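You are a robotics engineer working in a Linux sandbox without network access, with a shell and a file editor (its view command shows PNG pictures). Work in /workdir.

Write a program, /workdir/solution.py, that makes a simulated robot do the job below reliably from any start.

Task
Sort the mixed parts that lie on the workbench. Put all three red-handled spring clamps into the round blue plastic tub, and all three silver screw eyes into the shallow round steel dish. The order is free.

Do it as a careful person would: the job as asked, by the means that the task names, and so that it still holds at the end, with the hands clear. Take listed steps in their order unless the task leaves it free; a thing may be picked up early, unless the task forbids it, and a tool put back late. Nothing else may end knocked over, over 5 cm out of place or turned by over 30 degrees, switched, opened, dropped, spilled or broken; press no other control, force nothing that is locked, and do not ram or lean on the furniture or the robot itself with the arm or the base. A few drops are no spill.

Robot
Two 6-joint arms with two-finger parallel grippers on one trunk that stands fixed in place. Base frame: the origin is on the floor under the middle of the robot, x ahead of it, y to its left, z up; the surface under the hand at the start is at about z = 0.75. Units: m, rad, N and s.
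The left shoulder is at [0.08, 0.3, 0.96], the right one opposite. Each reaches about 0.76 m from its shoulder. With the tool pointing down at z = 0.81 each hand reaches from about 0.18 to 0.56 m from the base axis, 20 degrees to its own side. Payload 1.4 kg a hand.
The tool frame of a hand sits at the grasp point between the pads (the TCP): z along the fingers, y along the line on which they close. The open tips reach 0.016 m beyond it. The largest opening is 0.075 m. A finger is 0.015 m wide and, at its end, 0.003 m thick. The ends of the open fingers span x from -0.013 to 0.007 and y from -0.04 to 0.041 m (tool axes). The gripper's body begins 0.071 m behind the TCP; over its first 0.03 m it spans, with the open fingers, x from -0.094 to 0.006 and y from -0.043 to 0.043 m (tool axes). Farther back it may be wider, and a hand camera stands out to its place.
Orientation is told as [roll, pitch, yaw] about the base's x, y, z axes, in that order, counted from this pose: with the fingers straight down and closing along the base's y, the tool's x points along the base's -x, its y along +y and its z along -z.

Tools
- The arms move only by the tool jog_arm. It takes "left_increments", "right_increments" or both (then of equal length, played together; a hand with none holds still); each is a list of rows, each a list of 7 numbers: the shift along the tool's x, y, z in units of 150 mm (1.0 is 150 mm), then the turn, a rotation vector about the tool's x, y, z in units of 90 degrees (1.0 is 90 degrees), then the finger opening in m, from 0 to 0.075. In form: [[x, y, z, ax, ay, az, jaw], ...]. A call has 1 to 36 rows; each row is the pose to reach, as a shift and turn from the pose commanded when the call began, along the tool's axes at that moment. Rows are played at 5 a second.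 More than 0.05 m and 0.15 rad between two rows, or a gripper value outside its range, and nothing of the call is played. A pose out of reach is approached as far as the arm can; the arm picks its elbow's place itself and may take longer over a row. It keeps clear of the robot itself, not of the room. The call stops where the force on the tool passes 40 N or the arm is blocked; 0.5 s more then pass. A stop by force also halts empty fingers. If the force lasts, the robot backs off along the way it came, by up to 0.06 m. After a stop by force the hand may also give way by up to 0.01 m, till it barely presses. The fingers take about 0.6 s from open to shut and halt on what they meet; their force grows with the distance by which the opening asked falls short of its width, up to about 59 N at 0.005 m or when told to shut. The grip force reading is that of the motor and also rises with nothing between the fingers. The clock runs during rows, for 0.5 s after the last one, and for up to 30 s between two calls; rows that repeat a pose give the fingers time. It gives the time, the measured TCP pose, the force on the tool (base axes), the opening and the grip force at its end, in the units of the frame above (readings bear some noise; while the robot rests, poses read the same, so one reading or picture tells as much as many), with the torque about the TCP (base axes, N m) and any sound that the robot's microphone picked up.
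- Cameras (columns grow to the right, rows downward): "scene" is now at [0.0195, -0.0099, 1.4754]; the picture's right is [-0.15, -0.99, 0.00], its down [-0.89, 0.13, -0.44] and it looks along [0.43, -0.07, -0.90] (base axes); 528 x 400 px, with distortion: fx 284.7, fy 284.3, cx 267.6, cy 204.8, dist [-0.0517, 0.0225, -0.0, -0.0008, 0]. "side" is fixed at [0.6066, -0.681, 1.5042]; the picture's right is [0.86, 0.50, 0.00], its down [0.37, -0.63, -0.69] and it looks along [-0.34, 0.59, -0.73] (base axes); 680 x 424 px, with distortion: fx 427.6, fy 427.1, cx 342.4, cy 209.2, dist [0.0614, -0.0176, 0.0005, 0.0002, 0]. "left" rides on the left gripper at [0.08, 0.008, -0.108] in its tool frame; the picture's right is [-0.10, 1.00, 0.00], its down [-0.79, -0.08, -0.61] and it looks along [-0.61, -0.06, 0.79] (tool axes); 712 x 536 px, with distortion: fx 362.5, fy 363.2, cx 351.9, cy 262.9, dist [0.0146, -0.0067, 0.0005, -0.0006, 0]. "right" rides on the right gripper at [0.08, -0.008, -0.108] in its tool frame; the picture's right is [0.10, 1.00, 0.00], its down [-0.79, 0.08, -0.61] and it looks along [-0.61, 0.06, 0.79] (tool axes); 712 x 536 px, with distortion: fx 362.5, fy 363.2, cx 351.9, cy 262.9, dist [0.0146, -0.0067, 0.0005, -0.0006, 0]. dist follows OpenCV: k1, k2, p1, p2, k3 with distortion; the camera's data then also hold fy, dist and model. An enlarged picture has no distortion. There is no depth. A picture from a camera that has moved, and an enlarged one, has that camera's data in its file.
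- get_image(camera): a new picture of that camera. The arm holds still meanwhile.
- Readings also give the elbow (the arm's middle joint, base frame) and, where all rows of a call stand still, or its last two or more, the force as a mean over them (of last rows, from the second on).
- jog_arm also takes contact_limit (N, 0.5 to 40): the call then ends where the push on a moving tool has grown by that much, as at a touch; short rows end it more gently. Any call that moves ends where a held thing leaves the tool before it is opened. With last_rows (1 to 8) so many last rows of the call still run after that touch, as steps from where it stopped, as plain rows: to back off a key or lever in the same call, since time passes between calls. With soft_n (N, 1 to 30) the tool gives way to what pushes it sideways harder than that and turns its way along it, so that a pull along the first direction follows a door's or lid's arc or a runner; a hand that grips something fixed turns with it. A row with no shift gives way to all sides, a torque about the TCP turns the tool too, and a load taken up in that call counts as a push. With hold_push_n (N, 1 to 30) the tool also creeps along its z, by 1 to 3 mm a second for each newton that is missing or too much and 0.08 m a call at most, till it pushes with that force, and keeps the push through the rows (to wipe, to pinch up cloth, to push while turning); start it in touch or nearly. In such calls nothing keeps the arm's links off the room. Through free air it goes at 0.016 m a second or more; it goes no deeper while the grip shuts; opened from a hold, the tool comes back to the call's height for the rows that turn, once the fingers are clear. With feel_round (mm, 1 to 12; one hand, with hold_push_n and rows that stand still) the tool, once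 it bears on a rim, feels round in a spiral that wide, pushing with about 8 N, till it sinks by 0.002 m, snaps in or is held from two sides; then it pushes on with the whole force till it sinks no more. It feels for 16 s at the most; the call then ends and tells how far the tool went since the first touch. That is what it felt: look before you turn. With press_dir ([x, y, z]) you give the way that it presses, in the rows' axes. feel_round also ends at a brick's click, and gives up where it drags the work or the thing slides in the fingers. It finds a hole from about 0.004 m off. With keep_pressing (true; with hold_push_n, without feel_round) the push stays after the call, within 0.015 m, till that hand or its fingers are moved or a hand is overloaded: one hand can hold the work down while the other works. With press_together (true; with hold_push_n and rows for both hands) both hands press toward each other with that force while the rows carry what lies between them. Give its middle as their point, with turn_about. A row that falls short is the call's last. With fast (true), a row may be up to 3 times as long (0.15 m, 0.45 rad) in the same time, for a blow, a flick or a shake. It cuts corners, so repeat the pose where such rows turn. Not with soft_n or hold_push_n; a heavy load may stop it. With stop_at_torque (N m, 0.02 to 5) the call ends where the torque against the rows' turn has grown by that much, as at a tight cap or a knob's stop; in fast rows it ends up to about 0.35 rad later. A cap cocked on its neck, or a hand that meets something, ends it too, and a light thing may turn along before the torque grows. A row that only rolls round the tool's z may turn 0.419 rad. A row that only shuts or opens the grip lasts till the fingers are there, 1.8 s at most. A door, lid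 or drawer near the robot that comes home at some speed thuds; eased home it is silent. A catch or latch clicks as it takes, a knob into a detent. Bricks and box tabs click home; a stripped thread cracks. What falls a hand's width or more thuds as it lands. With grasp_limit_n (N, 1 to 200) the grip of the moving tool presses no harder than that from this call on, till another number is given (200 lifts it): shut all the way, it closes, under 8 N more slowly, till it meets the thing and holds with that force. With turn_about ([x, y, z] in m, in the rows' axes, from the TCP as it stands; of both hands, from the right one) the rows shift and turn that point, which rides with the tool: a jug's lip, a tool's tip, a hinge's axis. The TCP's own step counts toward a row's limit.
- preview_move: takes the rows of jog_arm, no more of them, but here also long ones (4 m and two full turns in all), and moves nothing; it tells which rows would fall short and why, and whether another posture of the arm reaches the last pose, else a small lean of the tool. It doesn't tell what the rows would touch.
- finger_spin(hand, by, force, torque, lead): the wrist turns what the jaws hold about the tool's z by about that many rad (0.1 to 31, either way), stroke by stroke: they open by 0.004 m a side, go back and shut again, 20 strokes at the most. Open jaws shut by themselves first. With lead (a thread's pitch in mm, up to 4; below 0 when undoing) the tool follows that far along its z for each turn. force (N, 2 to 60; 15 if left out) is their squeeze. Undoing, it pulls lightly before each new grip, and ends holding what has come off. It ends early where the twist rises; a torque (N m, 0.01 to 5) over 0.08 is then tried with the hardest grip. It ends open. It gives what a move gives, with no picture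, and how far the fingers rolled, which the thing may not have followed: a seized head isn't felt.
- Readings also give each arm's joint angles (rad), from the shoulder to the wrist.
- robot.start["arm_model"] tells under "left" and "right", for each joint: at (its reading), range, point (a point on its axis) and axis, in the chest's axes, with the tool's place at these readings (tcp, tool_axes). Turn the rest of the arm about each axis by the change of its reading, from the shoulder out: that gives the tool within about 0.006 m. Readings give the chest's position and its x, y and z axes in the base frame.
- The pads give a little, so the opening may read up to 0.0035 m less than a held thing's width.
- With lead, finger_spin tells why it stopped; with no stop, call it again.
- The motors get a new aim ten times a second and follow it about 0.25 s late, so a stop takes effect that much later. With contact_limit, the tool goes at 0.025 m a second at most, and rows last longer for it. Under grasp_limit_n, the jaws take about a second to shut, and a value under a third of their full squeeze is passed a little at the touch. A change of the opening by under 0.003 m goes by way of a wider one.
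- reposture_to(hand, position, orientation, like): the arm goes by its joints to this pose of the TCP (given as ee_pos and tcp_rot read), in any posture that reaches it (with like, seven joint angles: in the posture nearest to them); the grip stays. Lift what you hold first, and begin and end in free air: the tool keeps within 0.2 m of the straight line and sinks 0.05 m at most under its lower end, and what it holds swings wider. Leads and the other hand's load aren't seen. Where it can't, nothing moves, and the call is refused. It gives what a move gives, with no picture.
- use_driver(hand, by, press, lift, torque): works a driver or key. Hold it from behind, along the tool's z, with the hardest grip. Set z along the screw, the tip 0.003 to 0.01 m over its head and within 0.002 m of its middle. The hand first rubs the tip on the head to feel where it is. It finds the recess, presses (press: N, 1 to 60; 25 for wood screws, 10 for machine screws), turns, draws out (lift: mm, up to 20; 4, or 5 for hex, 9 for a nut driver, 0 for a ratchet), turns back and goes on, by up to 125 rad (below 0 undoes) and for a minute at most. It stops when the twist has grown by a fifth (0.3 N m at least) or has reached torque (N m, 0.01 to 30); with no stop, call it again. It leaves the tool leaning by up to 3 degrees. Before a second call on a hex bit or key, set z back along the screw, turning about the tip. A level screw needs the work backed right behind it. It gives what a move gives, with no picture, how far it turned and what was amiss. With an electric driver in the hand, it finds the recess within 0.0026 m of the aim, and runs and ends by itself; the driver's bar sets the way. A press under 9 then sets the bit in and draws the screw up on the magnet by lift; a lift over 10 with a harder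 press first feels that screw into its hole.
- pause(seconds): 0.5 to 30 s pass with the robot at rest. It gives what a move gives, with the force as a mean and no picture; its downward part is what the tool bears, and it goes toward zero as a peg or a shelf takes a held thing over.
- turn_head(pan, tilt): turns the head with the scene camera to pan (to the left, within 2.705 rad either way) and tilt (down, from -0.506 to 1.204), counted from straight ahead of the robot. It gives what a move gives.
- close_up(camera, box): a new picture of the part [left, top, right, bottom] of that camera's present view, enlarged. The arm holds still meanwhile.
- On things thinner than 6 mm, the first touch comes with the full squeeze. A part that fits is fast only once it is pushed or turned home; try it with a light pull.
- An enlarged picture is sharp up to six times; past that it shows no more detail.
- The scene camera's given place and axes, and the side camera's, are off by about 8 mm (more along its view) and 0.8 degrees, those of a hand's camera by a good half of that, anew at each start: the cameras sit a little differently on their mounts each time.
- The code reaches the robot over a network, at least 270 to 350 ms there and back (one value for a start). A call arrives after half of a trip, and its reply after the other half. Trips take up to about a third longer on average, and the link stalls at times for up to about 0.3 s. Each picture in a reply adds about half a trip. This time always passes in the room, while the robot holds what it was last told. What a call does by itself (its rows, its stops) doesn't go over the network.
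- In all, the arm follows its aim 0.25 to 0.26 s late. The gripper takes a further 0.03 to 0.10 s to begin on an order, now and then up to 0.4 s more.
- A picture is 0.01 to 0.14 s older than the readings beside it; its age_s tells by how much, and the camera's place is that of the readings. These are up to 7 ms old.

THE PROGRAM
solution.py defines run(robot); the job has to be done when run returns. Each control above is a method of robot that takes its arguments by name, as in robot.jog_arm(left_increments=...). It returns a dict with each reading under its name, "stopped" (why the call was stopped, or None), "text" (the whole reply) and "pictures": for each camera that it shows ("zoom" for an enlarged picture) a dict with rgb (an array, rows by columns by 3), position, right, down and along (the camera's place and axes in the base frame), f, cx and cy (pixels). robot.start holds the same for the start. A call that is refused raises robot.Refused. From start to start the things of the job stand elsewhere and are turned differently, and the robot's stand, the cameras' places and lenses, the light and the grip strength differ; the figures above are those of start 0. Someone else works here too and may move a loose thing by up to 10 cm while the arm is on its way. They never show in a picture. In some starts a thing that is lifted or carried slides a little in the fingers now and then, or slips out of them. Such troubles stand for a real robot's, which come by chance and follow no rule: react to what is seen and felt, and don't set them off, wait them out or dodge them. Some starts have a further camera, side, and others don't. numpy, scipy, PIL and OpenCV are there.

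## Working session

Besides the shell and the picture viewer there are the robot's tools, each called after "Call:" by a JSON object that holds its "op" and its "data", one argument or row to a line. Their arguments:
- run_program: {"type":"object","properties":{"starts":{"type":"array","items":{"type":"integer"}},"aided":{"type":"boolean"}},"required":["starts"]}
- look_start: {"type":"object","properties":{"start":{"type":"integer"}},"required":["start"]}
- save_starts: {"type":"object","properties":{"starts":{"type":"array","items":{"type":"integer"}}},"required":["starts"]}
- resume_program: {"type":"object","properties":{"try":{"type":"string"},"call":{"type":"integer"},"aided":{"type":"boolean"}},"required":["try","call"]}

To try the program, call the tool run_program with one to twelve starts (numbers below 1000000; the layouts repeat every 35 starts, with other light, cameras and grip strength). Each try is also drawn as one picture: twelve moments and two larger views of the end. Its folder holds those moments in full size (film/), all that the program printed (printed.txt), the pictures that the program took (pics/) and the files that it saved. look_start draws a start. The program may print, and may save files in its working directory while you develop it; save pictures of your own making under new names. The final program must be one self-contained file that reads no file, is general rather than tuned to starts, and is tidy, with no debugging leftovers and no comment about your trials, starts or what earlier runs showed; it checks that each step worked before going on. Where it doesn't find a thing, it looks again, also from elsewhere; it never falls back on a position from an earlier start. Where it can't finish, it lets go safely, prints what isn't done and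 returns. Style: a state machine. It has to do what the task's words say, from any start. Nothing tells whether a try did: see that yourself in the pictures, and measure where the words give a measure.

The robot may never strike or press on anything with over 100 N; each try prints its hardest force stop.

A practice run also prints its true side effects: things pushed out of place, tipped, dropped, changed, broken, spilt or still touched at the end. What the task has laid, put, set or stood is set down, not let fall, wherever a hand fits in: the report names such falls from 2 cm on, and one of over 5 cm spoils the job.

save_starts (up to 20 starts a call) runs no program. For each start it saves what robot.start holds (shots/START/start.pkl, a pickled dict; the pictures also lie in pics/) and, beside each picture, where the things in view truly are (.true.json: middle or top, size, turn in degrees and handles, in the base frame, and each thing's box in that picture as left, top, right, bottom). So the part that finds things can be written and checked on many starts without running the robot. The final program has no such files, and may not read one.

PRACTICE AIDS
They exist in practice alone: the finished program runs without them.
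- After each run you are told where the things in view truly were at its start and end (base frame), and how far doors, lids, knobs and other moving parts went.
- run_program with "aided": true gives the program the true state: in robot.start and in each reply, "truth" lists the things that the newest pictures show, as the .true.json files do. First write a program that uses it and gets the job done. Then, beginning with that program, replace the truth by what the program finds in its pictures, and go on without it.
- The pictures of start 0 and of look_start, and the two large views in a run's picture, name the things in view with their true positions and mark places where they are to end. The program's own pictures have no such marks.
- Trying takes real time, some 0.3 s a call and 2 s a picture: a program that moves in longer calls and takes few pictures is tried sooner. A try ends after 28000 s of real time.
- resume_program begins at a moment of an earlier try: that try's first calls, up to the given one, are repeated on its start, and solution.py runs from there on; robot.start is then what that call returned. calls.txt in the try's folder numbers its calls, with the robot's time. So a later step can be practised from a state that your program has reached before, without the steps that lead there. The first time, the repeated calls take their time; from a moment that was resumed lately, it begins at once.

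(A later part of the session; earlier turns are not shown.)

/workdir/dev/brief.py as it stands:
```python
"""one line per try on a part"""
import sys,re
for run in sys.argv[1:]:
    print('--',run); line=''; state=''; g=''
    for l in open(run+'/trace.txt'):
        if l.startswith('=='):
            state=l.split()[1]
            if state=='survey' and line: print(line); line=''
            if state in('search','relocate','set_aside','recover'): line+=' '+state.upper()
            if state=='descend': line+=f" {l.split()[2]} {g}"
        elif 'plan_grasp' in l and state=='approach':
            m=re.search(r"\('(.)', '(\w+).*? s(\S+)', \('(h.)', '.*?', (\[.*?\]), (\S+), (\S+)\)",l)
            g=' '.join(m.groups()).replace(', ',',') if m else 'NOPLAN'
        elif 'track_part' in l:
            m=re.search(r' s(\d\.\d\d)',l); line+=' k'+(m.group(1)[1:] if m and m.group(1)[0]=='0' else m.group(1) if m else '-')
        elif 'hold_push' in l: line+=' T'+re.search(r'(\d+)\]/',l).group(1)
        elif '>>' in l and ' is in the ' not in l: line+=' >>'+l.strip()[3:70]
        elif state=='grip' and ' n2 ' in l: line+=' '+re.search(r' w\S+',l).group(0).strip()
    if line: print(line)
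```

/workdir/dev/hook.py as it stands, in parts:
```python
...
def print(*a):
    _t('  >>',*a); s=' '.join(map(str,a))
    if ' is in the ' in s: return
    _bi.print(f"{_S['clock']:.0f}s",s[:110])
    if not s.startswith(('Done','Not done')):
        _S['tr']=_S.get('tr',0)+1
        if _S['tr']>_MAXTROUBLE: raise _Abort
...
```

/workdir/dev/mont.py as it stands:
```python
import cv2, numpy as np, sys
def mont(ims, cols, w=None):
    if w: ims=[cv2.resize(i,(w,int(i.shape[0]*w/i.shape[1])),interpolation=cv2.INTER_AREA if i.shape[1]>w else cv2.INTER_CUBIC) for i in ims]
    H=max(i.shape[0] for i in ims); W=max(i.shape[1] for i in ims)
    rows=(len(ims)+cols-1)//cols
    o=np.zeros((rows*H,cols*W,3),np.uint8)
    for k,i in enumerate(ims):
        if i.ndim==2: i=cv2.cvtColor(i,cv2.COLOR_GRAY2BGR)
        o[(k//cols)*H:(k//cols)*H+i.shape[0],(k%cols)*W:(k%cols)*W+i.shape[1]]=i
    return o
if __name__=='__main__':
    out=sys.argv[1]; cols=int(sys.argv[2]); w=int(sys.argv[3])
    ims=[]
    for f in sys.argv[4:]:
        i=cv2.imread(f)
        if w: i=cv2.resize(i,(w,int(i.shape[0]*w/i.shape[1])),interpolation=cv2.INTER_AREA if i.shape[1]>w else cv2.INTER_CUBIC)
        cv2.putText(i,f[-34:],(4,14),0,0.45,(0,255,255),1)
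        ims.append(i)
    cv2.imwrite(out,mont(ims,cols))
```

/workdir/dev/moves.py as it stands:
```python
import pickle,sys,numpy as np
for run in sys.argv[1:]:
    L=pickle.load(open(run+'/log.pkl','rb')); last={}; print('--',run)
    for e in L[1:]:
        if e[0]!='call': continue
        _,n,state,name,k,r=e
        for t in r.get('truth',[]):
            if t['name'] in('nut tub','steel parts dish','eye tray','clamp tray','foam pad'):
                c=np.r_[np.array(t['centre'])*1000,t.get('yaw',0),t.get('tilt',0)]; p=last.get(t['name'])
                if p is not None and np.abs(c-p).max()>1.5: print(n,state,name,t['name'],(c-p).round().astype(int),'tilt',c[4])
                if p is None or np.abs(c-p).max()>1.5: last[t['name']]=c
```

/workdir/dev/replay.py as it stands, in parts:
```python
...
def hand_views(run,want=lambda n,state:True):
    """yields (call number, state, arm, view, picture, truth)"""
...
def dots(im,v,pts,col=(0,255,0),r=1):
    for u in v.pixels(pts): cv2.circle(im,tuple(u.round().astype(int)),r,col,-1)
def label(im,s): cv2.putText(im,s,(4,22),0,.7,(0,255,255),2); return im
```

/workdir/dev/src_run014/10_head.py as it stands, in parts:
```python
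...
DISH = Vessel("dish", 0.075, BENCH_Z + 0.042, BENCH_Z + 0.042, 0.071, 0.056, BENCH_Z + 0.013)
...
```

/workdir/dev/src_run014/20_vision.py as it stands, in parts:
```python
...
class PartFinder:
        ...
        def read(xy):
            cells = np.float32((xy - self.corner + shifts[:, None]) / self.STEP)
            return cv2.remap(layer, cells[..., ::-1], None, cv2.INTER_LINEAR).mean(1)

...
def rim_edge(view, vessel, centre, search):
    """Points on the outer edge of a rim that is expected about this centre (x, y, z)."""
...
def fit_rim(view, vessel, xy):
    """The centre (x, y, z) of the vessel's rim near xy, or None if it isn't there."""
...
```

Call:
{"op": "run_program", "data": {
  "starts": [7,8,9,11,12,15,16,17,18,19],
  "aided": true
}}

```text
start 7: the program ran to its end; ended at 336 s after 196 calls; force stops 0; side effects: none; picture: runs/014_start7/film.png
truly, at the start (base frame, m): spring clamp middle [0.295, -0.164, 0.756], turned -88.0 degrees; nut tub middle [0.416, -0.122, 0.792], turned 110.0 degrees; spring clamp middle [0.422, -0.271, 0.756], turned -10.0 degrees; spring clamp middle [0.442, -0.341, 0.756], turned 132.0 degrees; screw eye middle [0.284, 0.195, 0.753], turned -145.0 degrees; steel parts dish middle [0.43, 0.05, 0.771], turned -90.0 degrees; screw eye middle [0.268, -0.011, 0.753], turned 94.0 degrees; screw eye middle [0.321, 0.327, 0.753], turned -76.0 degrees; clamp lever middle [0.279, -0.165, 0.756], turned to -0.0 degrees (shut 0.0, open 27.0); clamp lever middle [0.42, -0.286, 0.756], turned to -0.0 degrees (shut 0.0, open 27.0); clamp lever middle [0.454, -0.33, 0.756], turned to -0.0 degrees (shut 0.0, open 27.0); clamp tray middle [0.562, 0.36, 0.766], turned -90.0 degrees; eye tray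 middle [0.562, 0.515, 0.766], turned -90.0 degrees
truly, at the end (base frame, m): spring clamp middle [0.435, -0.119, 0.76], turned -151.0 degrees; nut tub middle [0.423, -0.112, 0.792], turned 109.0 degrees; spring clamp middle [0.405, -0.097, 0.76], turned 57.0 degrees; spring clamp middle [0.439, -0.112, 0.77], turned -126.0 degrees; screw eye middle [0.413, 0.03, 0.767], turned 139.0 degrees; steel parts dish middle [0.43, 0.05, 0.771], turned -90.0 degrees; screw eye middle [0.435, 0.065, 0.767], turned 143.0 degrees; screw eye middle [0.422, 0.049, 0.767], turned -40.0 degrees
truly, parts that move: clamp lever turns from 0 (shut) to 27 (open) degrees: -0 at the start, -0 to -0 on the way, -0 at the end; clamp lever turns from 0 (shut) to 27 (open) degrees: -0 at the start, -0 to -0 on the way, -0 at the end; clamp lever turns from 0 (shut) to 27 (open) degrees: -0 at the start, -0 to -0 on the way, -0 at the end; capture button slides from 0 (shut) to 2 (open) mm: -0 at the start, -0 to -0 on the way, -0 at the end; clamp lever turns from 0 (shut) to 27 (open) degrees: 27 at the start, 27 to 27 on the way, 27 at the end; clamp lever turns from 0 (shut) to 27 (open) degrees: 27 at the start, 27 to 27 on the way, 27 at the end; clamp lever turns from 0 (shut) to 27 (open) degrees: 27 at the start, 27 to 27 on the way, 27 at the end; clamp lever turns from 0 (shut) to 27 (open) degrees: 27 at the start, 27 to 27 on the way, 27 at the end
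44s The dish isn't where it was a moment ago
334s Done: the spring clamps are in the tub
334s Done: the screw eyes are in the dish
clock 334 real 735 calls 196

start 8: the program ran to its end; ended at 332 s after 197 calls; force stops 0; side effects: none; picture: runs/014_start8/film.png
truly, at the start (base frame, m): spring clamp middle [0.344, -0.126, 0.756], turned 25.0 degrees; nut tub middle [0.485, -0.115, 0.792], turned -56.0 degrees; spring clamp middle [0.411, -0.397, 0.756], turned 0.0 degrees; spring clamp middle [0.446, -0.313, 0.756], turned -27.0 degrees; screw eye middle [0.39, 0.302, 0.753], turned 60.0 degrees; steel parts dish middle [0.453, 0.077, 0.771], turned -84.0 degrees; screw eye middle [0.318, -0.034, 0.753], turned -54.0 degrees; screw eye middle [0.394, 0.202, 0.753], turned -19.0 degrees; clamp lever middle [0.351, -0.14, 0.756], turned to -0.0 degrees (shut 0.0, open 27.0); clamp lever middle [0.44, -0.328, 0.756], turned to -0.0 degrees (shut 0.0, open 27.0); clamp lever middle [0.412, -0.413, 0.756], turned to -0.0 degrees (shut 0.0, open 27.0)
truly, at the end (base frame, m): spring clamp middle [0.493, -0.1, 0.76], turned 20.0 degrees; nut tub middle [0.486, -0.108, 0.792], turned -48.0 degrees; spring clamp middle [0.472, -0.106, 0.771], turned 21.0 degrees; spring clamp middle [0.478, -0.106, 0.784], turned 20.0 degrees; screw eye middle [0.448, 0.053, 0.767], turned -35.0 degrees; steel parts dish middle [0.453, 0.077, 0.771], turned -84.0 degrees; screw eye middle [0.471, 0.082, 0.767], turned -30.0 degrees; screw eye middle [0.457, 0.069, 0.772], turned -33.0 degrees
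truly, parts that move: clamp lever turns from 0 (shut) to 27 (open) degrees: -0 at the start, -0 to -0 on the way, -0 at the end; clamp lever turns from 0 (shut) to 27 (open) degrees: -0 at the start, -0 to -0 on the way, -0 at the end; clamp lever turns from 0 (shut) to 27 (open) degrees: -0 at the start, -0 to -0 on the way, -0 at the end; clamp lever turns from 0 (shut) to 27 (open) degrees: -0 at the start, -0 to -0 on the way, -0 at the end; clamp lever turns from 0 (shut) to 27 (open) degrees: 27 at the start, 27 to 27 on the way, 27 at the end; clamp lever turns from 0 (shut) to 27 (open) degrees: 27 at the start, 27 to 27 on the way, 27 at the end; clamp lever turns from 0 (shut) to 27 (open) degrees: 27 at the start, 27 to 27 on the way, 27 at the end; clamp lever turns from 0 (shut) to 27 (open) degrees: 27 at the start, 27 to 27 on the way, 27 at the end
330s Done: the spring clamps are in the tub
330s Done: the screw eyes are in the dish
clock 330 real 732 calls 197

start 9: the program ran to its end; ended at 336 s after 201 calls; force stops 0; side effects: none; picture: runs/014_start9/film.png
truly, at the start (base frame, m): spring clamp middle [0.297, -0.134, 0.756], turned 124.0 degrees; nut tub middle [0.426, -0.138, 0.792], turned -178.0 degrees; spring clamp middle [0.461, -0.37, 0.756], turned 172.0 degrees; spring clamp middle [0.349, -0.367, 0.756], turned -155.0 degrees; screw eye middle [0.391, 0.332, 0.753], turned -175.0 degrees; steel parts dish middle [0.431, 0.071, 0.771], turned -85.0 degrees; screw eye middle [0.296, 0.011, 0.753], turned -108.0 degrees; screw eye middle [0.297, 0.194, 0.753], turned -180.0 degrees; clamp lever middle [0.31, -0.125, 0.756], turned to -0.0 degrees (shut 0.0, open 27.0); clamp lever middle [0.342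, -0.353, 0.756], turned to -0.0 degrees (shut 0.0, open 27.0); clamp lever middle [0.463, -0.354, 0.756], turned to -0.0 degrees (shut 0.0, open 27.0); clamp tray middle [0.562, 0.36, 0.766], turned -90.0 degrees; eye tray middle [0.562, 0.515, 0.766], turned -90.0 degrees
truly, at the end (base frame, m): spring clamp middle [0.429, -0.129, 0.76], turned 16.0 degrees; nut tub middle [0.429, -0.138, 0.792], turned -179.0 degrees; spring clamp middle [0.444, -0.141, 0.784], turned -160.0 degrees; spring clamp middle [0.435, -0.143, 0.772], turned -171.0 degrees; screw eye middle [0.429, 0.074, 0.773], turned 149.0 degrees; steel parts dish middle [0.431, 0.071, 0.771], turned -84.0 degrees; screw eye middle [0.421, 0.088, 0.767], turned -134.0 degrees; screw eye middle [0.424, 0.055, 0.771], turned 147.0 degrees
truly, parts that move: clamp lever turns from 0 (shut) to 27 (open) degrees: -0 at the start, -0 to -0 on the way, -0 at the end; clamp lever turns from 0 (shut) to 27 (open) degrees: -0 at the start, -0 to -0 on the way, -0 at the end; clamp lever turns from 0 (shut) to 27 (open) degrees: -0 at the start, -0 to -0 on the way, -0 at the end; capture button slides from 0 (shut) to 2 (open) mm: -0 at the start, -0 to -0 on the way, -0 at the end; clamp lever turns from 0 (shut) to 27 (open) degrees: -0 at the start, -0 to -0 on the way, -0 at the end; clamp lever turns from 0 (shut) to 27 (open) degrees: 27 at the start, 27 to 27 on the way, 27 at the end; clamp lever turns from 0 (shut) to 27 (open) degrees: 27 at the start, 27 to 27 on the way, 27 at the end; clamp lever turns from 0 (shut) to 27 (open) degrees: 27 at the start, 27 to 27 on the way, 27 at the end
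334s Done: the spring clamps are in the tub
334s Done: the screw eyes are in the dish
clock 334 real 740 calls 201

start 11: the program ran to its end; ended at 342 s after 193 calls; force stops 0; side effects: none; picture: runs/014_start11/film.png
truly, at the start (base frame, m): spring clamp middle [0.275, -0.111, 0.756], turned 133.0 degrees; nut tub middle [0.418, -0.144, 0.792], turned 88.0 degrees; spring clamp middle [0.441, -0.362, 0.756], turned -48.0 degrees; spring clamp middle [0.296, -0.333, 0.756], turned -110.0 degrees; screw eye middle [0.387, 0.337, 0.753], turned -70.0 degrees; steel parts dish middle [0.437, 0.039, 0.771], turned -171.0 degrees; screw eye middle [0.285, 0.052, 0.753], turned 160.0 degrees; screw eye middle [0.398, 0.183, 0.753], turned 154.0 degrees; clamp lever middle [0.286, -0.1, 0.756], turned to -0.0 degrees (shut 0.0, open 27.0); clamp lever middle [0.281, -0.329, 0.756], turned to -0.0 degrees (shut 0.0, open 27.0); clamp lever middle [0.429, -0.373, 0.756], turned to -0.0 degrees (shut 0.0, open 27.0); clamp tray middle [0.562, 0.36, 0.766], turned -90.0 degrees; eye tray middle [0.562, 0.515, 0.766], turned -90.0 degrees
truly, at the end (base frame, m): spring clamp middle [0.415, -0.132, 0.76], turned 28.0 degrees; nut tub middle [0.419, -0.139, 0.792], turned 91.0 degrees; spring clamp middle [0.413, -0.135, 0.784], turned 24.0 degrees; spring clamp middle [0.425, -0.144, 0.772], turned -164.0 degrees; screw eye middle [0.427, 0.016, 0.77], turned -34.0 degrees; steel parts dish middle [0.437, 0.039, 0.771], turned -171.0 degrees; screw eye middle [0.429, 0.061, 0.767], turned 50.0 degrees; screw eye middle [0.444, 0.039, 0.771], turned 147.0 degrees
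truly, parts that move: clamp lever turns from 0 (shut) to 27 (open) degrees: -0 at the start, -0 to -0 on the way, -0 at the end; clamp lever turns from 0 (shut) to 27 (open) degrees: -0 at the start, -0 to -0 on the way, -0 at the end; clamp lever turns from 0 (shut) to 27 (open) degrees: -0 at the start, -0 to -0 on the way, -0 at the end; capture button slides from 0 (shut) to 2 (open) mm: -0 at the start, -0 to -0 on the way, -0 at the end; clamp lever turns from 0 (shut) to 27 (open) degrees: 21.2 at the start, 21.2 to 21.2 on the way, 21.2 at the end; clamp lever turns from 0 (shut) to 27 (open) degrees: 21.8 at the start, 21.8 to 21.8 on the way, 21.8 at the end; clamp lever turns from 0 (shut) to 27 (open) degrees: 21.9 at the start, 21.9 to 21.9 on the way, 21.9 at the end; clamp lever turns from 0 (shut) to 27 (open) degrees: 21.9 at the start, 21.9 to 22 on the way, 22 at the end
340s Done: the spring clamps are in the tub
340s Done: the screw eyes are in the dish
clock 340 real 741 calls 193

start 12: the program ran to its end; ended at 339 s after 193 calls; force stops 0; side effects: none; picture: runs/014_start12/film.png
truly, at the start (base frame, m): spring clamp middle [0.327, -0.161, 0.756], turned -143.0 degrees; nut tub middle [0.501, -0.27, 0.792], turned -118.0 degrees; spring clamp middle [0.543, -0.422, 0.756], turned 127.0 degrees; spring clamp middle [0.432, -0.428, 0.756], turned 102.0 degrees; screw eye middle [0.426, 0.148, 0.753], turned 27.0 degrees; steel parts dish middle [0.494, 0.0, 0.771], turned 172.0 degrees; screw eye middle [0.338, 0.125, 0.753], turned 92.0 degrees; screw eye middle [0.362, 0.254, 0.753], turned 103.0 degrees; clamp lever middle [0.316, -0.149, 0.756], turned to -0.0 degrees (shut 0.0, open 27.0); clamp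 lever middle [0.447, -0.423, 0.756], turned to -0.0 degrees (shut 0.0, open 27.0); clamp tray middle [0.612, 0.31, 0.766], turned -90.0 degrees; eye tray middle [0.612, 0.465, 0.766], turned -90.0 degrees; clamp lever middle [0.555, -0.412, 0.756], turned to -0.0 degrees (shut 0.0, open 27.0)
truly, at the end (base frame, m): spring clamp middle [0.516, -0.274, 0.76], turned -178.0 degrees; nut tub middle [0.508, -0.266, 0.792], turned -118.0 degrees; spring clamp middle [0.524, -0.273, 0.773], turned -155.0 degrees; spring clamp middle [0.507, -0.278, 0.771], turned -179.0 degrees; screw eye middle [0.487, 0.003, 0.767], turned -32.0 degrees; steel parts dish middle [0.494, 0.0, 0.771], turned 172.0 degrees; screw eye middle [0.509, 0.02, 0.767], turned 149.0 degrees; screw eye middle [0.478, -0.02, 0.767], turned 142.0 degrees
truly, parts that move: clamp lever turns from 0 (shut) to 27 (open) degrees: -0 at the start, -0 to -0 on the way, -0 at the end; clamp lever turns from 0 (shut) to 27 (open) degrees: -0 at the start, -0 to -0 on the way, -0 at the end; clamp lever turns from 0 (shut) to 27 (open) degrees: -0 at the start, -0 to -0 on the way, -0 at the end; clamp lever turns from 0 (shut) to 27 (open) degrees: -0 at the start, -0 to -0 on the way, -0 at the end; clamp lever turns from 0 (shut) to 27 (open) degrees: 27 at the start, 27 to 27 on the way, 27 at the end; clamp lever turns from 0 (shut) to 27 (open) degrees: 27 at the start, 27 to 27 on the way, 27 at the end; clamp lever turns from 0 (shut) to 27 (open) degrees: 27 at the start, 27 to 27 on the way, 27 at the end; clamp lever turns from 0 (shut) to 27 (open) degrees: 27 at the start, 27 to 27 on the way, 27 at the end
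337s Done: the spring clamps are in the tub
337s Done: the screw eyes are in the dish
clock 337 real 727 calls 193

start 15: the program ran to its end; ended at 336 s after 193 calls; force stops 0; side effects: none; picture: runs/014_start15/film.png
truly, at the start (base frame, m): spring clamp middle [0.382, -0.099, 0.756], turned 50.0 degrees; nut tub middle [0.512, -0.144, 0.792], turned 81.0 degrees; spring clamp middle [0.436, -0.391, 0.756], turned -109.0 degrees; spring clamp middle [0.386, -0.191, 0.756], turned -107.0 degrees; screw eye middle [0.433, 0.314, 0.753], turned -74.0 degrees; steel parts dish middle [0.456, 0.026, 0.771], turned 177.0 degrees; screw eye middle [0.318, -0.009, 0.753], turned -91.0 degrees; screw eye middle [0.374, 0.165, 0.753], turned 65.0 degrees; clamp lever middle [0.371, -0.187, 0.756], turned to -0.0 degrees (shut 0.0, open 27.0); clamp lever middle [0.395, -0.109, 0.756], turned to -0.0 degrees (shut 0.0, open 27.0); clamp lever middle [0.421, -0.387, 0.756], turned to -0.0 degrees (shut 0.0, open 27.0); clamp tray middle [0.612, 0.36, 0.766], turned -90.0 degrees
truly, at the end (base frame, m): spring clamp middle [0.512, -0.141, 0.772], turned 10.0 degrees; nut tub middle [0.517, -0.147, 0.792], turned 76.0 degrees; spring clamp middle [0.522, -0.155, 0.784], turned -164.0 degrees; spring clamp middle [0.529, -0.151, 0.76], turned -169.0 degrees; screw eye middle [0.459, 0.02, 0.772], turned -31.0 degrees; steel parts dish middle [0.456, 0.026, 0.771], turned 177.0 degrees; screw eye middle [0.468, 0.038, 0.767], turned -29.0 degrees; screw eye middle [0.449, 0.005, 0.767], turned -33.0 degrees
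truly, parts that move: clamp lever turns from 0 (shut) to 27 (open) degrees: -0 at the start, -0 to -0 on the way, -0 at the end; clamp lever turns from 0 (shut) to 27 (open) degrees: -0 at the start, -0 to -0 on the way, -0 at the end; clamp lever turns from 0 (shut) to 27 (open) degrees: -0 at the start, -0 to -0 on the way, -0 at the end; clamp lever turns from 0 (shut) to 27 (open) degrees: -0 at the start, -0 to -0 on the way, -0 at the end; clamp lever turns from 0 (shut) to 27 (open) degrees: 27 at the start, 27 to 27 on the way, 27 at the end; clamp lever turns from 0 (shut) to 27 (open) degrees: 27 at the start, 27 to 27 on the way, 27 at the end; clamp lever turns from 0 (shut) to 27 (open) degrees: 27 at the start, 27 to 27 on the way, 27 at the end; clamp lever turns from 0 (shut) to 27 (open) degrees: 27 at the start, 27 to 27 on the way, 27 at the end
335s Done: the spring clamps are in the tub
335s Done: the screw eyes are in the dish
clock 335 real 705 calls 193

start 16: the program ran to its end; ended at 352 s after 201 calls; force stops 0; side effects: none; picture: runs/014_start16/film.png
truly, at the start (base frame, m): spring clamp middle [0.268, -0.175, 0.756], turned 105.0 degrees; nut tub middle [0.463, -0.222, 0.792], turned -173.0 degrees; spring clamp middle [0.334, -0.303, 0.756], turned -179.0 degrees; spring clamp middle [0.306, -0.384, 0.756], turned -65.0 degrees; screw eye middle [0.463, 0.139, 0.753], turned -36.0 degrees; steel parts dish middle [0.434, -0.022, 0.771], turned 12.0 degrees; screw eye middle [0.278, 0.037, 0.753], turned -73.0 degrees; screw eye middle [0.282, 0.179, 0.753], turned 81.0 degrees; clamp lever middle [0.283, -0.17, 0.756], turned to -0.0 degrees (shut 0.0, open 27.0); clamp lever middle [0.333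, -0.288, 0.756], turned to -0.0 degrees (shut 0.0, open 27.0); clamp lever middle [0.292, -0.391, 0.756], turned to -0.0 degrees (shut 0.0, open 27.0); clamp tray middle [0.562, 0.31, 0.766], turned -90.0 degrees; eye tray middle [0.562, 0.465, 0.766], turned -90.0 degrees
truly, at the end (base frame, m): spring clamp middle [0.465, -0.211, 0.76], turned 2.0 degrees; nut tub middle [0.467, -0.218, 0.792], turned -171.0 degrees; spring clamp middle [0.499, -0.217, 0.78], turned 26.0 degrees; spring clamp middle [0.459, -0.21, 0.772], turned 7.0 degrees; screw eye middle [0.435, -0.03, 0.776], turned -38.0 degrees; steel parts dish middle [0.434, -0.022, 0.771], turned 12.0 degrees; screw eye middle [0.446, -0.011, 0.767], turned -36.0 degrees; screw eye middle [0.453, -0.032, 0.772], turned 35.0 degrees
truly, parts that move: clamp lever turns from 0 (shut) to 27 (open) degrees: -0 at the start, -0 to -0 on the way, -0 at the end; clamp lever turns from 0 (shut) to 27 (open) degrees: -0 at the start, -0 to -0 on the way, -0 at the end; clamp lever turns from 0 (shut) to 27 (open) degrees: -0 at the start, -0 to -0 on the way, -0 at the end; clamp lever turns from 0 (shut) to 27 (open) degrees: 21.1 at the start, 21.1 to 21.1 on the way, 21.1 at the end; clamp lever turns from 0 (shut) to 27 (open) degrees: 21.6 at the start, 21.6 to 21.6 on the way, 21.6 at the end; clamp lever turns from 0 (shut) to 27 (open) degrees: 22.5 at the start, 22.5 to 22.5 on the way, 22.5 at the end; clamp lever turns from 0 (shut) to 27 (open) degrees: 22.7 at the start, 22.7 to 22.8 on the way, 22.8 at the end; clamp lever turns from 0 (shut) to 27 (open) degrees: 23.1 at the start, 23.1 to 23.1 on the way, 23.1 at the end
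350s Done: the spring clamps are in the tub
350s Done: the screw eyes are in the dish
clock 350 real 756 calls 201

start 17: the program ran to its end; ended at 333 s after 191 calls; force stops 0; side effects: none; picture: runs/014_start17/film.png
truly, at the start (base frame, m): spring clamp middle [0.394, -0.262, 0.756], turned -79.0 degrees; nut tub middle [0.373, -0.11, 0.792], turned 6.0 degrees; spring clamp middle [0.49, -0.353, 0.756], turned 24.0 degrees; spring clamp middle [0.321, -0.223, 0.756], turned -172.0 degrees; screw eye middle [0.351, 0.198, 0.753], turned 176.0 degrees; steel parts dish middle [0.43, 0.05, 0.771], turned -90.0 degrees; screw eye middle [0.274, 0.038, 0.753], turned -65.0 degrees; screw eye middle [0.343, 0.28, 0.753], turned -154.0 degrees; clamp lever middle [0.318, -0.208, 0.756], turned to -0.0 degrees (shut 0.0, open 27.0); clamp lever middle [0.379, -0.266, 0.756], turned to -0.0 degrees (shut 0.0, open 27.0); clamp lever middle [0.497, -0.367, 0.756], turned to -0.0 degrees (shut 0.0, open 27.0)
truly, at the end (base frame, m): spring clamp middle [0.373, -0.097, 0.76], turned 29.0 degrees; nut tub middle [0.379, -0.102, 0.792], turned 8.0 degrees; spring clamp middle [0.369, -0.105, 0.771], turned 42.0 degrees; spring clamp middle [0.385, -0.107, 0.785], turned -149.0 degrees; screw eye middle [0.432, 0.049, 0.773], turned 145.0 degrees; steel parts dish middle [0.43, 0.05, 0.771], turned -90.0 degrees; screw eye middle [0.442, 0.06, 0.767], turned -33.0 degrees; screw eye middle [0.416, 0.037, 0.767], turned 143.0 degrees
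truly, parts that move: clamp lever turns from 0 (shut) to 27 (open) degrees: -0 at the start, -0 to -0 on the way, -0 at the end; clamp lever turns from 0 (shut) to 27 (open) degrees: -0 at the start, -0 to -0 on the way, -0 at the end; clamp lever turns from 0 (shut) to 27 (open) degrees: -0 at the start, -0 to -0 on the way, -0 at the end; clamp lever turns from 0 (shut) to 27 (open) degrees: -0 at the start, -0 to -0 on the way, -0 at the end; capture button slides from 0 (shut) to 2 (open) mm: -0 at the start, -0 to -0 on the way, -0 at the end; clamp lever turns from 0 (shut) to 27 (open) degrees: 26.6 at the start, 26.6 to 26.6 on the way, 26.6 at the end; clamp lever turns from 0 (shut) to 27 (open) degrees: 26.7 at the start, 26.7 to 26.7 on the way, 26.7 at the end; clamp lever turns from 0 (shut) to 27 (open) degrees: 26.7 at the start, 26.7 to 26.7 on the way, 26.7 at the end
331s Done: the spring clamps are in the tub
331s Done: the screw eyes are in the dish
clock 331 real 736 calls 191

start 18: the program ran to its end; ended at 351 s after 206 calls; force stops 0; side effects: none; picture: runs/014_start18/film.png
truly, at the start (base frame, m): spring clamp middle [0.317, -0.136, 0.756], turned 163.0 degrees; nut tub middle [0.502, -0.123, 0.792], turned -115.0 degrees; spring clamp middle [0.505, -0.303, 0.756], turned 11.0 degrees; spring clamp middle [0.393, -0.24, 0.756], turned -115.0 degrees; screw eye middle [0.52, 0.265, 0.753], turned 113.0 degrees; steel parts dish middle [0.466, 0.054, 0.771], turned 90.0 degrees; screw eye middle [0.334, 0.068, 0.753], turned 174.0 degrees; screw eye middle [0.386, 0.263, 0.753], turned 35.0 degrees; clamp lever middle [0.321, -0.121, 0.756], turned to -0.0 degrees (shut 0.0, open 27.0); clamp lever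 middle [0.378, -0.234, 0.756], turned to -0.0 degrees (shut 0.0, open 27.0); clamp lever middle [0.508, -0.318, 0.756], turned to -0.0 degrees (shut 0.0, open 27.0)
truly, at the end (base frame, m): spring clamp middle [0.514, -0.128, 0.76], turned -160.0 degrees; nut tub middle [0.5, -0.124, 0.792], turned -115.0 degrees; spring clamp middle [0.494, -0.118, 0.772], turned 21.0 degrees; spring clamp middle [0.518, -0.127, 0.783], turned -160.0 degrees; screw eye middle [0.475, 0.052, 0.767], turned 150.0 degrees; steel parts dish middle [0.466, 0.054, 0.771], turned 90.0 degrees; screw eye middle [0.468, 0.081, 0.767], turned 155.0 degrees; screw eye middle [0.455, 0.035, 0.767], turned -26.0 degrees
truly, parts that move: clamp lever turns from 0 (shut) to 27 (open) degrees: -0 at the start, -0 to -0 on the way, -0 at the end; clamp lever turns from 0 (shut) to 27 (open) degrees: -0 at the start, -0 to -0 on the way, -0 at the end; clamp lever turns from 0 (shut) to 27 (open) degrees: -0 at the start, -0 to -0 on the way, -0 at the end; capture button slides from 0 (shut) to 2 (open) mm: -0 at the start, -0 to -0 on the way, -0 at the end; clamp lever turns from 0 (shut) to 27 (open) degrees: -0 at the start, -0 to -0 on the way, -0 at the end; clamp lever turns from 0 (shut) to 27 (open) degrees: 25.6 at the start, 25.6 to 25.6 on the way, 25.6 at the end; clamp lever turns from 0 (shut) to 27 (open) degrees: 26.2 at the start, 26.2 to 26.2 on the way, 26.2 at the end; clamp lever turns from 0 (shut) to 27 (open) degrees: 26 at the start, 26 to 26 on the way, 26 at the end
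176s spring clamp: a vessel close by has been moved
350s Done: the spring clamps are in the tub
350s Done: the screw eyes are in the dish
clock 350 real 752 calls 206

start 19: the program ran to its end; ended at 352 s after 201 calls; force stops 0; side effects: none; picture: runs/014_start19/film.png
truly, at the start (base frame, m): spring clamp middle [0.402, -0.063, 0.756], turned 25.0 degrees; nut tub middle [0.524, -0.142, 0.792], turned 123.0 degrees; spring clamp middle [0.474, -0.426, 0.756], turned 81.0 degrees; spring clamp middle [0.401, -0.246, 0.756], turned 109.0 degrees; screw eye middle [0.517, 0.2, 0.753], turned 12.0 degrees; steel parts dish middle [0.53, 0.05, 0.771], turned -90.0 degrees; screw eye middle [0.403, 0.025, 0.753], turned 133.0 degrees; screw eye middle [0.402, 0.17, 0.753], turned -159.0 degrees; clamp lever middle [0.416, -0.24, 0.756], turned to -0.0 degrees (shut 0.0, open 27.0); clamp lever middle [0.409, -0.077, 0.756], turned to -0.0 degrees (shut 0.0, open 27.0); clamp lever middle [0.49, -0.428, 0.756], turned to -0.0 degrees (shut 0.0, open 27.0)
truly, at the end (base frame, m): spring clamp middle [0.533, -0.127, 0.76], turned 18.0 degrees; nut tub middle [0.526, -0.138, 0.792], turned 127.0 degrees; spring clamp middle [0.537, -0.148, 0.78], turned -151.0 degrees; spring clamp middle [0.532, -0.141, 0.772], turned -161.0 degrees; screw eye middle [0.529, 0.046, 0.767], turned -29.0 degrees; steel parts dish middle [0.53, 0.05, 0.771], turned -90.0 degrees; screw eye middle [0.526, 0.026, 0.767], turned 152.0 degrees; screw eye middle [0.545, 0.06, 0.767], turned 151.0 degrees
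truly, parts that move: clamp lever turns from 0 (shut) to 27 (open) degrees: -0 at the start, -0 to -0 on the way, -0 at the end; clamp lever turns from 0 (shut) to 27 (open) degrees: -0 at the start, -0 to -0 on the way, -0 at the end; clamp lever turns from 0 (shut) to 27 (open) degrees: -0 at the start, -0 to -0 on the way, -0 at the end; clamp lever turns from 0 (shut) to 27 (open) degrees: -0 at the start, -0 to -0 on the way, -0 at the end; clamp lever turns from 0 (shut) to 27 (open) degrees: 27 at the start, 27 to 27 on the way, 27 at the end; clamp lever turns from 0 (shut) to 27 (open) degrees: 27 at the start, 27 to 27 on the way, 27 at the end; clamp lever turns from 0 (shut) to 27 (open) degrees: 27 at the start, 27 to 27 on the way, 27 at the end; clamp lever turns from 0 (shut) to 27 (open) degrees: 27 at the start, 27 to 27 on the way, 27 at the end
350s Done: the spring clamps are in the tub
350s Done: the screw eyes are in the dish
clock 350 real 751 calls 201
```

```bash
cd /workdir; python dev/brief.py runs/014_start* | grep -v Done | awk '/^--/ || gsub(/ T7/," T7")>2 || />>/ || !/h0/ || (/clamp/ && gsub(/ T7/," T7")>1)' | cut -c1-200; python dev/moves.py runs/014_start* | awk '/^--/ || $0 ~ /\[ *-?[0-9]/ {print}' | cut -c1-70 | awk '{gsub(/jog_arm|tilt 0.0/,""); print}' | tr '\n' ';'
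```

```text
-- runs/014_start11
 t=77 r w 1.18 h0 [0.0,0.22,0.0] 0.036 0.35) k1.17 T753 k1.15 T753 k1.14 w5.1 T774
-- runs/014_start12
 t=290 r clamp 0.73 h0 [3.39,0.34,0.0] 0.05 2.01) k.79 T754 k.70 T754 k.69 w17.4
-- runs/014_start15
 t=184 r clamp 0.72 h0 [0.0,0.22,0.0] 0.05 0.08) k.70 T751 k.63 T751 k.63 w17.4
-- runs/014_start16
 t=128 r w 1.16 h0 [0.0,0.34,0.0] 0.036 0.26) k1.16 T759 k1.10 T759 k1.05 w5.0 T773
 t=242 l w 1.15 h0 [0.0,0.22,0.0] 0.036 0.1) k1.15 T751 k1.12 T751 k1.12 w4.9 T778
 t=302 r clamp 0.58 h0 [3.14,0.34,0.0] 0.05 0.29) k.54 T751 k.41 T751 k.43 w17.1
-- runs/014_start17
 t=287 r clamp 0.63 h0 [3.14,0.22,0.15] 0.04 1.04) k.58 T755 k.38 w32.6 T754 w17.5
-- runs/014_start18
 >>spring clamp: a vessel close by has been moved
 t=193 r clamp 0.58 h0 [0.0,0.22,0.0] 0.05 0.12) k.56 T747 k.48 T747 k.48 w17.4
 t=302 r clamp 0.79 h0 [3.14,0.34,0.0] 0.05 0.74) k.86 T749 k.74 T749 k.74 w18.2
-- runs/014_start19
 t=72 l w 1.09 h0 [3.14,0.34,0.0] 0.036 0.07) k.98 T751 k.91 T751 k.92 w4.8 T765
 t=133 r clamp 0.61 h0 [0.0,0.34,0.0] 0.05 0.27) k.51 T749 k.40 T749 k.38 w17.4
 t=245 l w 1.05 h0 [0.0,0.34,0.0] 0.036 0.1) k1.11 T750 k.94 T750 k.90 w4.7 T769
-- runs/014_start7
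 t=20 l w 1.18 h0 [3.14,0.1,0.0] 0.036 0.13) k1.18 T750 k1.16 w5.1 >>The dish isn't where it was a moment ago T764
-- runs/014_start8
 t=21 l w 1.07 h0 [0.0,0.22,0.0] 0.036 0.1) k1.18 T758 k1.12 T758 k1.12 w4.6 T768
 t=81 r clamp 0.66 h0 [0.0,0.34,0.0] 0.05 0.42) k.56 T749 k.50 T750 k.46 w17.7
-- runs/014_start9
 t=20 r w 1.03 h0 [3.14,0.34,0.0] 0.036 0.1) k.97 T751 k.86 T751 k.83 w4.6 T766
 t=132 r clamp 0.63 h0 [0.0,0.1,0.0] 0.05 0.27) k.61 T750 k.62 T750 k.62 w17.1
 t=287 r clamp 0.70 h0 [3.14,0.34,0.0] 0.05 0.3) k.77 T748 k.61 T748 k.58 w16.9
-- runs/014_start11;30 let_go  nut tub [-1  3  0  0  0] ;94 let_go  nut tub [2 2 0 3 0] ;-- runs/014_start12;30 let_go  nut tub [4 1 3 0 4] tilt 4.0;31 let_go  nut tub [-1  0 -3  0 -4] ;150 let_go  nut tub [5 2 4 0 5] tilt 5.0;151 let_go  nut tub [-1  1 -4  0 -5] ;-- runs/014_start15;90 let_go  nut tub [ 3 -2  1 -2  1] tilt 1.0;124 let_go  nut tub [ 2 -1  0 -3  0] tilt 1.0;-- runs/014_start16;30 let_go  nut tub [2 2 0 0 0] ;124 let_go  nut tub [2 2 1 1 1] tilt 1.0;-- runs/014_start17;120 let_go  nut tub [2 4 1 2 0] ;150 let_go  nut tub [4 4 0 0 0] ;-- runs/014_start18;31 let_go  nut tub [-3 -1  0  0  0] ;-- runs/014_start19;128 let_go  nut tub [2 4 1 3 0] ;-- runs/014_start7;97 let_go  nut tub [ 3  4  1 -5  0] ;157 let_go  nut tub [3 4 0 2 1] tilt 1.0;187 let_go  nut tub [1 2 0 2 0] tilt 1.0;-- runs/014_start8;68 let_go  nut tub [0 4 0 2 0] ;158 let_go  nut tub [2 4 1 4 1] tilt 1.0;159 let_go  nut tub [-1  0 -1  2 -1] ;-- runs/014_start9;128 let_go  nut tub [ 3  0  1 -1  0] ;
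```

```bash
cd /workdir; n=$(grep -n "a moment ago" runs/014_start7/trace.txt | head -1 | cut -d: -f1); sed -n "$((n-14)),$((n+14))p" runs/014_start7/trace.txt | cut -c1-150; n=$(grep -n "close by" runs/014_start18/trace.txt | head -1 | cut -d: -f1); sed -n "$((n-22)),$((n+8))p" runs/014_start18/trace.txt | cut -c1-150 | grep -v plan_
```

```text
  21 36.0 jog l n8 [250 -10 866]/-1.44 0.09 -0.01 F [1 -0 -4] w5.1   
== carry t=36 left pose [250 -10 866]/-1.44 0.09 -0.01 aim [253 -11 875]/-1.43 0.10 0.00 herr 0.5
     plan_release ('[420 54 763]/-0.60 0.10 0.00', 0.0) 0.5s
  22 38.8 jog l n7 [422 51 876]/-0.61 0.11 -0.01 F [-8 6 -2] w5.1   
  23 get_image left log#32 
     find_vessel ('dish', '[431 35 793]') 0.0s
     plan_release ('[427 60 763]/-0.58 0.10 0.00', 0.0) 0.6s
== enter t=39 left pose [422 51 875]/-0.61 0.11 -0.01 aim [420 54 874]/-0.60 0.10 0.00 herr 1.7
  24 41.0 jog l n2 [426 58 877]/-0.59 0.10 -0.01 F [-5 2 -1] w5.1   
  25 get_image left log#35 
     fit_rim [431 35] [432 35 792]
  26 44.2 jog l n9 [428 57 814]/-0.59 0.11 -0.01 F [0 0 1] w5.1   
  27 get_image left log#37 
     fit_rim [432 35] None
  >> The dish isn't where it was a moment ago
  28 46.6 jog l n5 [425 60 871]/-0.59 0.08 -0.01 F [-1 -1 -2] w5.1   
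== carry t=47 left pose [425 60 869]/-0.59 0.08 -0.01 aim [427 60 880]/-0.58 0.10 0.00 herr 1.7
     plan_release ('[427 60 763]/-0.58 0.10 0.00', 0.0) 0.4s
  29 48.1 jog l n1 [425 59 869]/-0.59 0.08 -0.01 F [5 -4 -0] w5.1   
  30 get_image left log#40 
     find_vessel ('dish', '[432 36 793]') 0.0s
     plan_release ('[427 61 763]/-0.58 0.10 0.00', 0.0) 0.3s
== enter t=48 left pose [425 58 866]/-0.58 0.08 -0.01 aim [427 60 874]/-0.58 0.10 0.00 herr 2.9
  31 50.0 jog l n1 [425 60 869]/-0.58 0.08 -0.01 F [3 -2 -1] w5.1   
  32 get_image left log#43 
     fit_rim [432 36] [432 37 792]
  33 53.2 jog l n9 [429 57 816]/-0.58 0.11 -0.00 F [0 -0 2] w5.1   
  34 get_image left log#45 
     fit_rim [432 37] None
  94 get_image left log#126 
     find_vessel ('dish', '[477 45 792]') 0.0s
  >> screw eye 2 is in the dish
== survey t=160 left pose [474 25 870]/-0.59 0.20 0.00 aim [473 23 880]/-0.59 0.21 -0.00 herr 0.7
  95 163.6 jog l n11 [322 299 932]/0.01 0.10 0.00 F [4 -0 2] w74.7   
  96 165.4 rep l n0 [130 549 980]/1.29 0.00 0.00 F [-1 -6 -4] w74.7   
     find_vessel ('tub', '[490 -134 846]') 0.1s
     find_vessel ('dish', '[458 42 802]') 0.1s
     find_parts clamp[383 -254]y-1.98 s0.83 clamp[511 -327]y0.18 s0.72 0.7s
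     find_parts w eye[518 252]y1.97 s1.16 1.0s
== choose t=165 left pose [130 549 980]/1.29 0.00 0.00 aim [130 550 980]/1.30 0.00 0.00 herr 0.7
== approach t=165 left pose [130 549 980]/1.29 0.00 0.00 aim [130 550 980]/1.30 0.00 0.00 herr 0.7
  100 172.7 rep r n0 [322 -300 934]/0.01 0.10 0.01 F [2 -0 0] w74.9   
  101 preview_move  log#138 {'every row is in reach': ''}
  102 176.0 jog r n11 [371 -278 871]/1.15 0.21 0.00 F [-3 0 1] w74.9   
  103 get_image right log#140 
     find_parts clamp[376 -236]y-1.96 s0.76 clamp[499 -304]y0.23 s0.35 0.5s
     find_vessel ('tub', '[499 -88 813]') 0.0s
  >> spring clamp: a vessel close by has been moved
== survey t=176 right pose [371 -276 877]/1.15 0.21 0.00 aim [373 -276 875]/1.16 0.22 0.00 herr -5.2
  104 180.1 jog r n11 [319 -299 931]/0.01 0.09 0.00 F [-3 0 -4] w74.9   
  105 181.9 rep r n0 [129 -550 974]/-1.31 0.01 -0.00 F [-0 5 -3] w74.9   
     find_vessel ('tub', '[490 -134 846]') 0.1s
     find_vessel ('dish', '[458 42 802]') 0.1s
     find_parts clamp[383 -254]y-1.98 s0.87 clamp[511 -328]y0.18 s0.71 1.0s
     find_parts w eye[518 252]y1.97 s1.16 4.5s
== choose t=182 right pose [129 -550 979]/-1.31 0.01 -0.00 aim [130 -550 980]/-1.30 0.00 0.00 herr -5.2
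```

```bash
cd /workdir; cat dev/rel2.py; grep -A16 "== enter" runs/014_start12/trace.txt | head -17 | cut -c1-150
```

```text
"""tub releases in the program's own (seen) frame"""
import sys,re,pickle,numpy as np
num=lambda s:np.array(list(map(float,re.findall(r'-?\d+\.?\d*',s))))
for run in sys.argv[1:]:
    t=open(run+'/trace.txt').read(); L=pickle.load(open(run+'/log.pkl','rb'))
    tub={}; last=None
    for e in L[1:]:
        if e[0]=='call':
            x=[u for u in e[5].get('truth',[]) if u['name']=='nut tub']
            if x: last=np.array(x[0]['centre'][:2])*1000
            tub[e[1]]=last
    del L
    for m in re.finditer(r"find_vessel \('tub', '(\[[^\]]*\])'\) \S+\n     plan_release \('([^']*)'[^\n]*\n== enter(.*?)== lower(.*?)== let_go t=\d+ \w+ pose (\S+ \S+ \S+ \S+ \S+) aim([^\n]*)\n  (\d+)",t,re.S):
        c,p,fin,n=num(m[1]),num(m[2]),num(m[5]),int(m[7]); F=[num(x)[2:] for x in re.findall(r'fit_rim ([^\n]*)',m[3])]
        if len(F)!=2 or len(F[1])<3: print(run[5:],n,'fits',F); continue
        M=np.array([[np.cos(p[3]),np.sin(p[3])],[-np.sin(p[3]),np.cos(p[3])]]); f=lambda v:','.join(f'{x:3.0f}' for x in M@v[:2])
        d=F[1]-F[0]; est=F[1]+d*(829-p[2])/46
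        print(run[5:],n,f't{p[4]:.2f} plan',f(p[:2]-c[:2]),f'z{p[2]:.0f} | drift',f(d),'| got',f(fin[:2]-est[:2]),f'z{fin[2]:.0f}','| tub moved: down',f(tub[n-1]-tub[n-7]),' open',f(tub[n]-tub[n-1]),' up',f(tub[n+2]-tub[n]))
== enter t=38 right pose [518 -253 875]/0.11 0.35 0.00 aim [518 -254 872]/0.10 0.34 0.00 herr 3.9
  24 40.4 jog r n2 [507 -265 872]/0.08 0.32 0.00 F [8 2 0] w18.0   
  25 get_image right log#35 
     fit_rim [509 -267] [506 -268 833]
  26 43.0 jog r n6 [510 -265 839]/0.08 0.35 0.00 F [-0 1 1] w18.0   
  27 get_image right log#37 
     fit_rim [506 -268] [505 -269 831]
== lower t=43 right pose [510 -265 834]/0.08 0.35 0.00 aim [509 -267 829]/0.07 0.34 0.00 herr 4.1
  28 46.1 jog r n9 [511 -268 790]/0.07 0.34 -0.00 F [-0 1 2] w18.0   
  29 47.6 jog r n3 [512 -268 776]/0.07 0.34 0.00 F [-1 -0 2] w18.0   
== let_go t=48 right pose [512 -268 772]/0.07 0.34 0.00 aim [508 -270 765]/0.07 0.33 -0.00 herr 4.1
  30 49.0 jog r n2 [512 -268 775]/0.07 0.34 0.00 F [2 1 1] w32.8   
  31 51.3 jog r n7 [506 -270 876]/0.07 0.31 0.00 F [-2 1 -2] w32.5   
  32 52.8 jog r n2 [506 -270 877]/0.07 0.31 0.00 F [0 1 -2] w0.1   
  33 54.4 jog r n2 [506 -269 877]/0.07 0.31 -0.00 F [2 0 -0] w75.2   
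  34 get_image right log#44 
     find_vessel ('tub', '[509 -267 834]') 0.0s
```

```bash
cd /workdir; sed -i 's/est=F\[1\]+d\*(829-p\[2\])\/46/est=F[1]/' dev/rel2.py; python dev/rel2.py runs/014_start* | sed 's/014_start//; s/tub moved://; s/  */ /g'
```

```text
11 30 t0.34 plan 12, 0 z772 | drift 1, -0 | got 6, 1 z772 | down 0, 0 open 0, 3 up -1, 0
11 94 t0.22 plan 4, 0 z774 | drift 1, -0 | got -1, -1 z775 | down 0, 0 open 4, 1 up 0, 0
11 184 t0.22 plan 4, 0 z782 | drift 1, -0 | got -1, -1 z781 | down 0, 0 open 0, 0 up 0, 0
12 30 t0.34 plan 11, 0 z772 | drift -1, -1 | got 7, 1 z772 | down 1, -0 open 3, 1 up -1, 0
12 150 t0.22 plan 4, 1 z774 | drift -2, 0 | got -2, 0 z773 | down 1, 1 open 4, 1 up -1, 1
12 184 t0.34 plan 12, 0 z782 | drift -2, -1 | got 6, 1 z782 | down 0, 0 open 0, 0 up 0, 0
15 90 t0.34 plan 12, 0 z772 | drift 0, 0 | got 7, -0 z772 | down 0, 0 open 2, -3 up -1, 0
15 124 t0.22 plan 4, -0 z774 | drift 0, 1 | got -2, -0 z776 | down 0, 0 open 3, -2 up 0, 0
15 184 t0.22 plan 4, 1 z782 | drift 1, 2 | got -3, -1 z780 | down 0, 0 open 0, 0 up 0, 0
16 30 t0.34 plan 12, -0 z772 | drift 0, 0 | got 7, 1 z774 | down 0, 0 open 2, 2 up 0, 0
16 124 t0.22 plan 4, 0 z774 | drift 0, 0 | got -2, -1 z775 | down 0, 0 open 2, 2 up 0, 0
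16 192 t0.34 plan 11, 1 z782 | drift 0, 0 | got 6, -0 z782 | down 0, 0 open 0, 0 up 0, 0
17 120 t0.34 plan 12, -0 z772 | drift -2, -1 | got 6, 1 z772 | down 0, 0 open 4, 2 up 0, 0
17 150 t0.22 plan 4, -0 z774 | drift -1, -0 | got -2, 0 z774 | down 0, 0 open 6, 1 up 0, 0
17 182 t0.22 plan 4, -0 z782 | drift -1, -0 | got -1, 1 z782 | down 0, 0 open 0, 0 up 0, 0
18 30 t0.34 plan 13, -1 z772 | drift 2, 0 | got 7, 1 z772 | down 0, 0 open -1, 1 up -3, -1
18 133 t0.22 plan 4, 1 z774 | drift 2, 0 | got -1, -1 z774 | down 0, 0 open 0, 0 up 0, 0
18 197 t0.34 plan 12, -0 z782 | drift 3, 1 | got 6, -1 z782 | down 1, -0 open 0, 0 up 0, 0
19 98 t0.34 plan 13, 0 z772 | drift 1, -1 | got 6, 0 z771 | down 0, 0 open 1, 1 up -1, 0
19 128 t0.22 plan 4, 1 z774 | drift 1, -0 | got -2, -0 z774 | down 0, 0 open 3, 2 up 0, 0
19 192 t0.22 plan 4, -0 z782 | drift 1, 1 | got -2, -0 z782 | down 0, 0 open 0, 0 up 0, 0
7 97 t0.34 plan 13, 0 z772 | drift -3, -1 | got 7, -0 z771 | down 0, 0 open 5, 2 up 0, 1
7 157 t0.22 plan 4, 0 z774 | drift -2, 0 | got -1, 0 z776 | down 0, 0 open 4, 1 up 0, 0
7 187 t0.10 plan -2, 0 z782 | drift -2, 0 | got -8, -0 z782 | down 0, 0 open 2, 1 up 0, 0
8 68 t0.34 plan 12, 0 z772 | drift 1, -2 | got 7, 0 z773 | down 0, 0 open 2, 4 up -1, 0
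8 158 t0.22 plan 4, 0 z774 | drift 1, -0 | got -1, 0 z775 | down 0, 0 open 4, 2 up -1, 0
8 188 t0.22 plan 3, -0 z782 | drift 1, -0 | got -1, -1 z782 | down 0, 0 open -0, -1 up 0, 0
9 98 t0.34 plan 12, 0 z772 | drift 2, 1 | got 6, -1 z771 | down 0, 0 open 1, -0 up 0, 0
9 128 t0.22 plan 4, 0 z774 | drift 2, 1 | got -3, -1 z774 | down 0, 0 open 2, -1 up 0, 0
9 192 t0.34 plan 12, 0 z782 | drift 2, 1 | got 7, 0 z781 | down 0, 0 open 0, 0 up 0, 0
```

```bash
cd /workdir; cat > dev/t10.py <<'EOF'
exec(open('dev/replay.py').read())
run=sys.argv[1]; calls=list(map(int,sys.argv[2:])); ims=[]
for n,state,a,v,pic,T in hand_views(run,lambda n,s:n in calls):
    im=pic['rgb'].copy(); im[v.hidden>0]//=2
    for t in T:
        if t[0] is DISH:
            c=np.r_[.432,.035,DISH.edge_z]; e=rim_edge(v,DISH,c,.01); dots(im,v,e); print(n,len(e),fit_rim(v,DISH,c[:2]))
    ims.append(label(im,str(n)))
cv2.imwrite('dev/m1.png',mont(ims,2,600)[...,::-1])
EOF
rm -f dev/m1.png; python dev/t10.py runs/014_start7 25 27
```

```text
25 89 [0.43190426 0.03556073 0.79412867]
27 88 None
```

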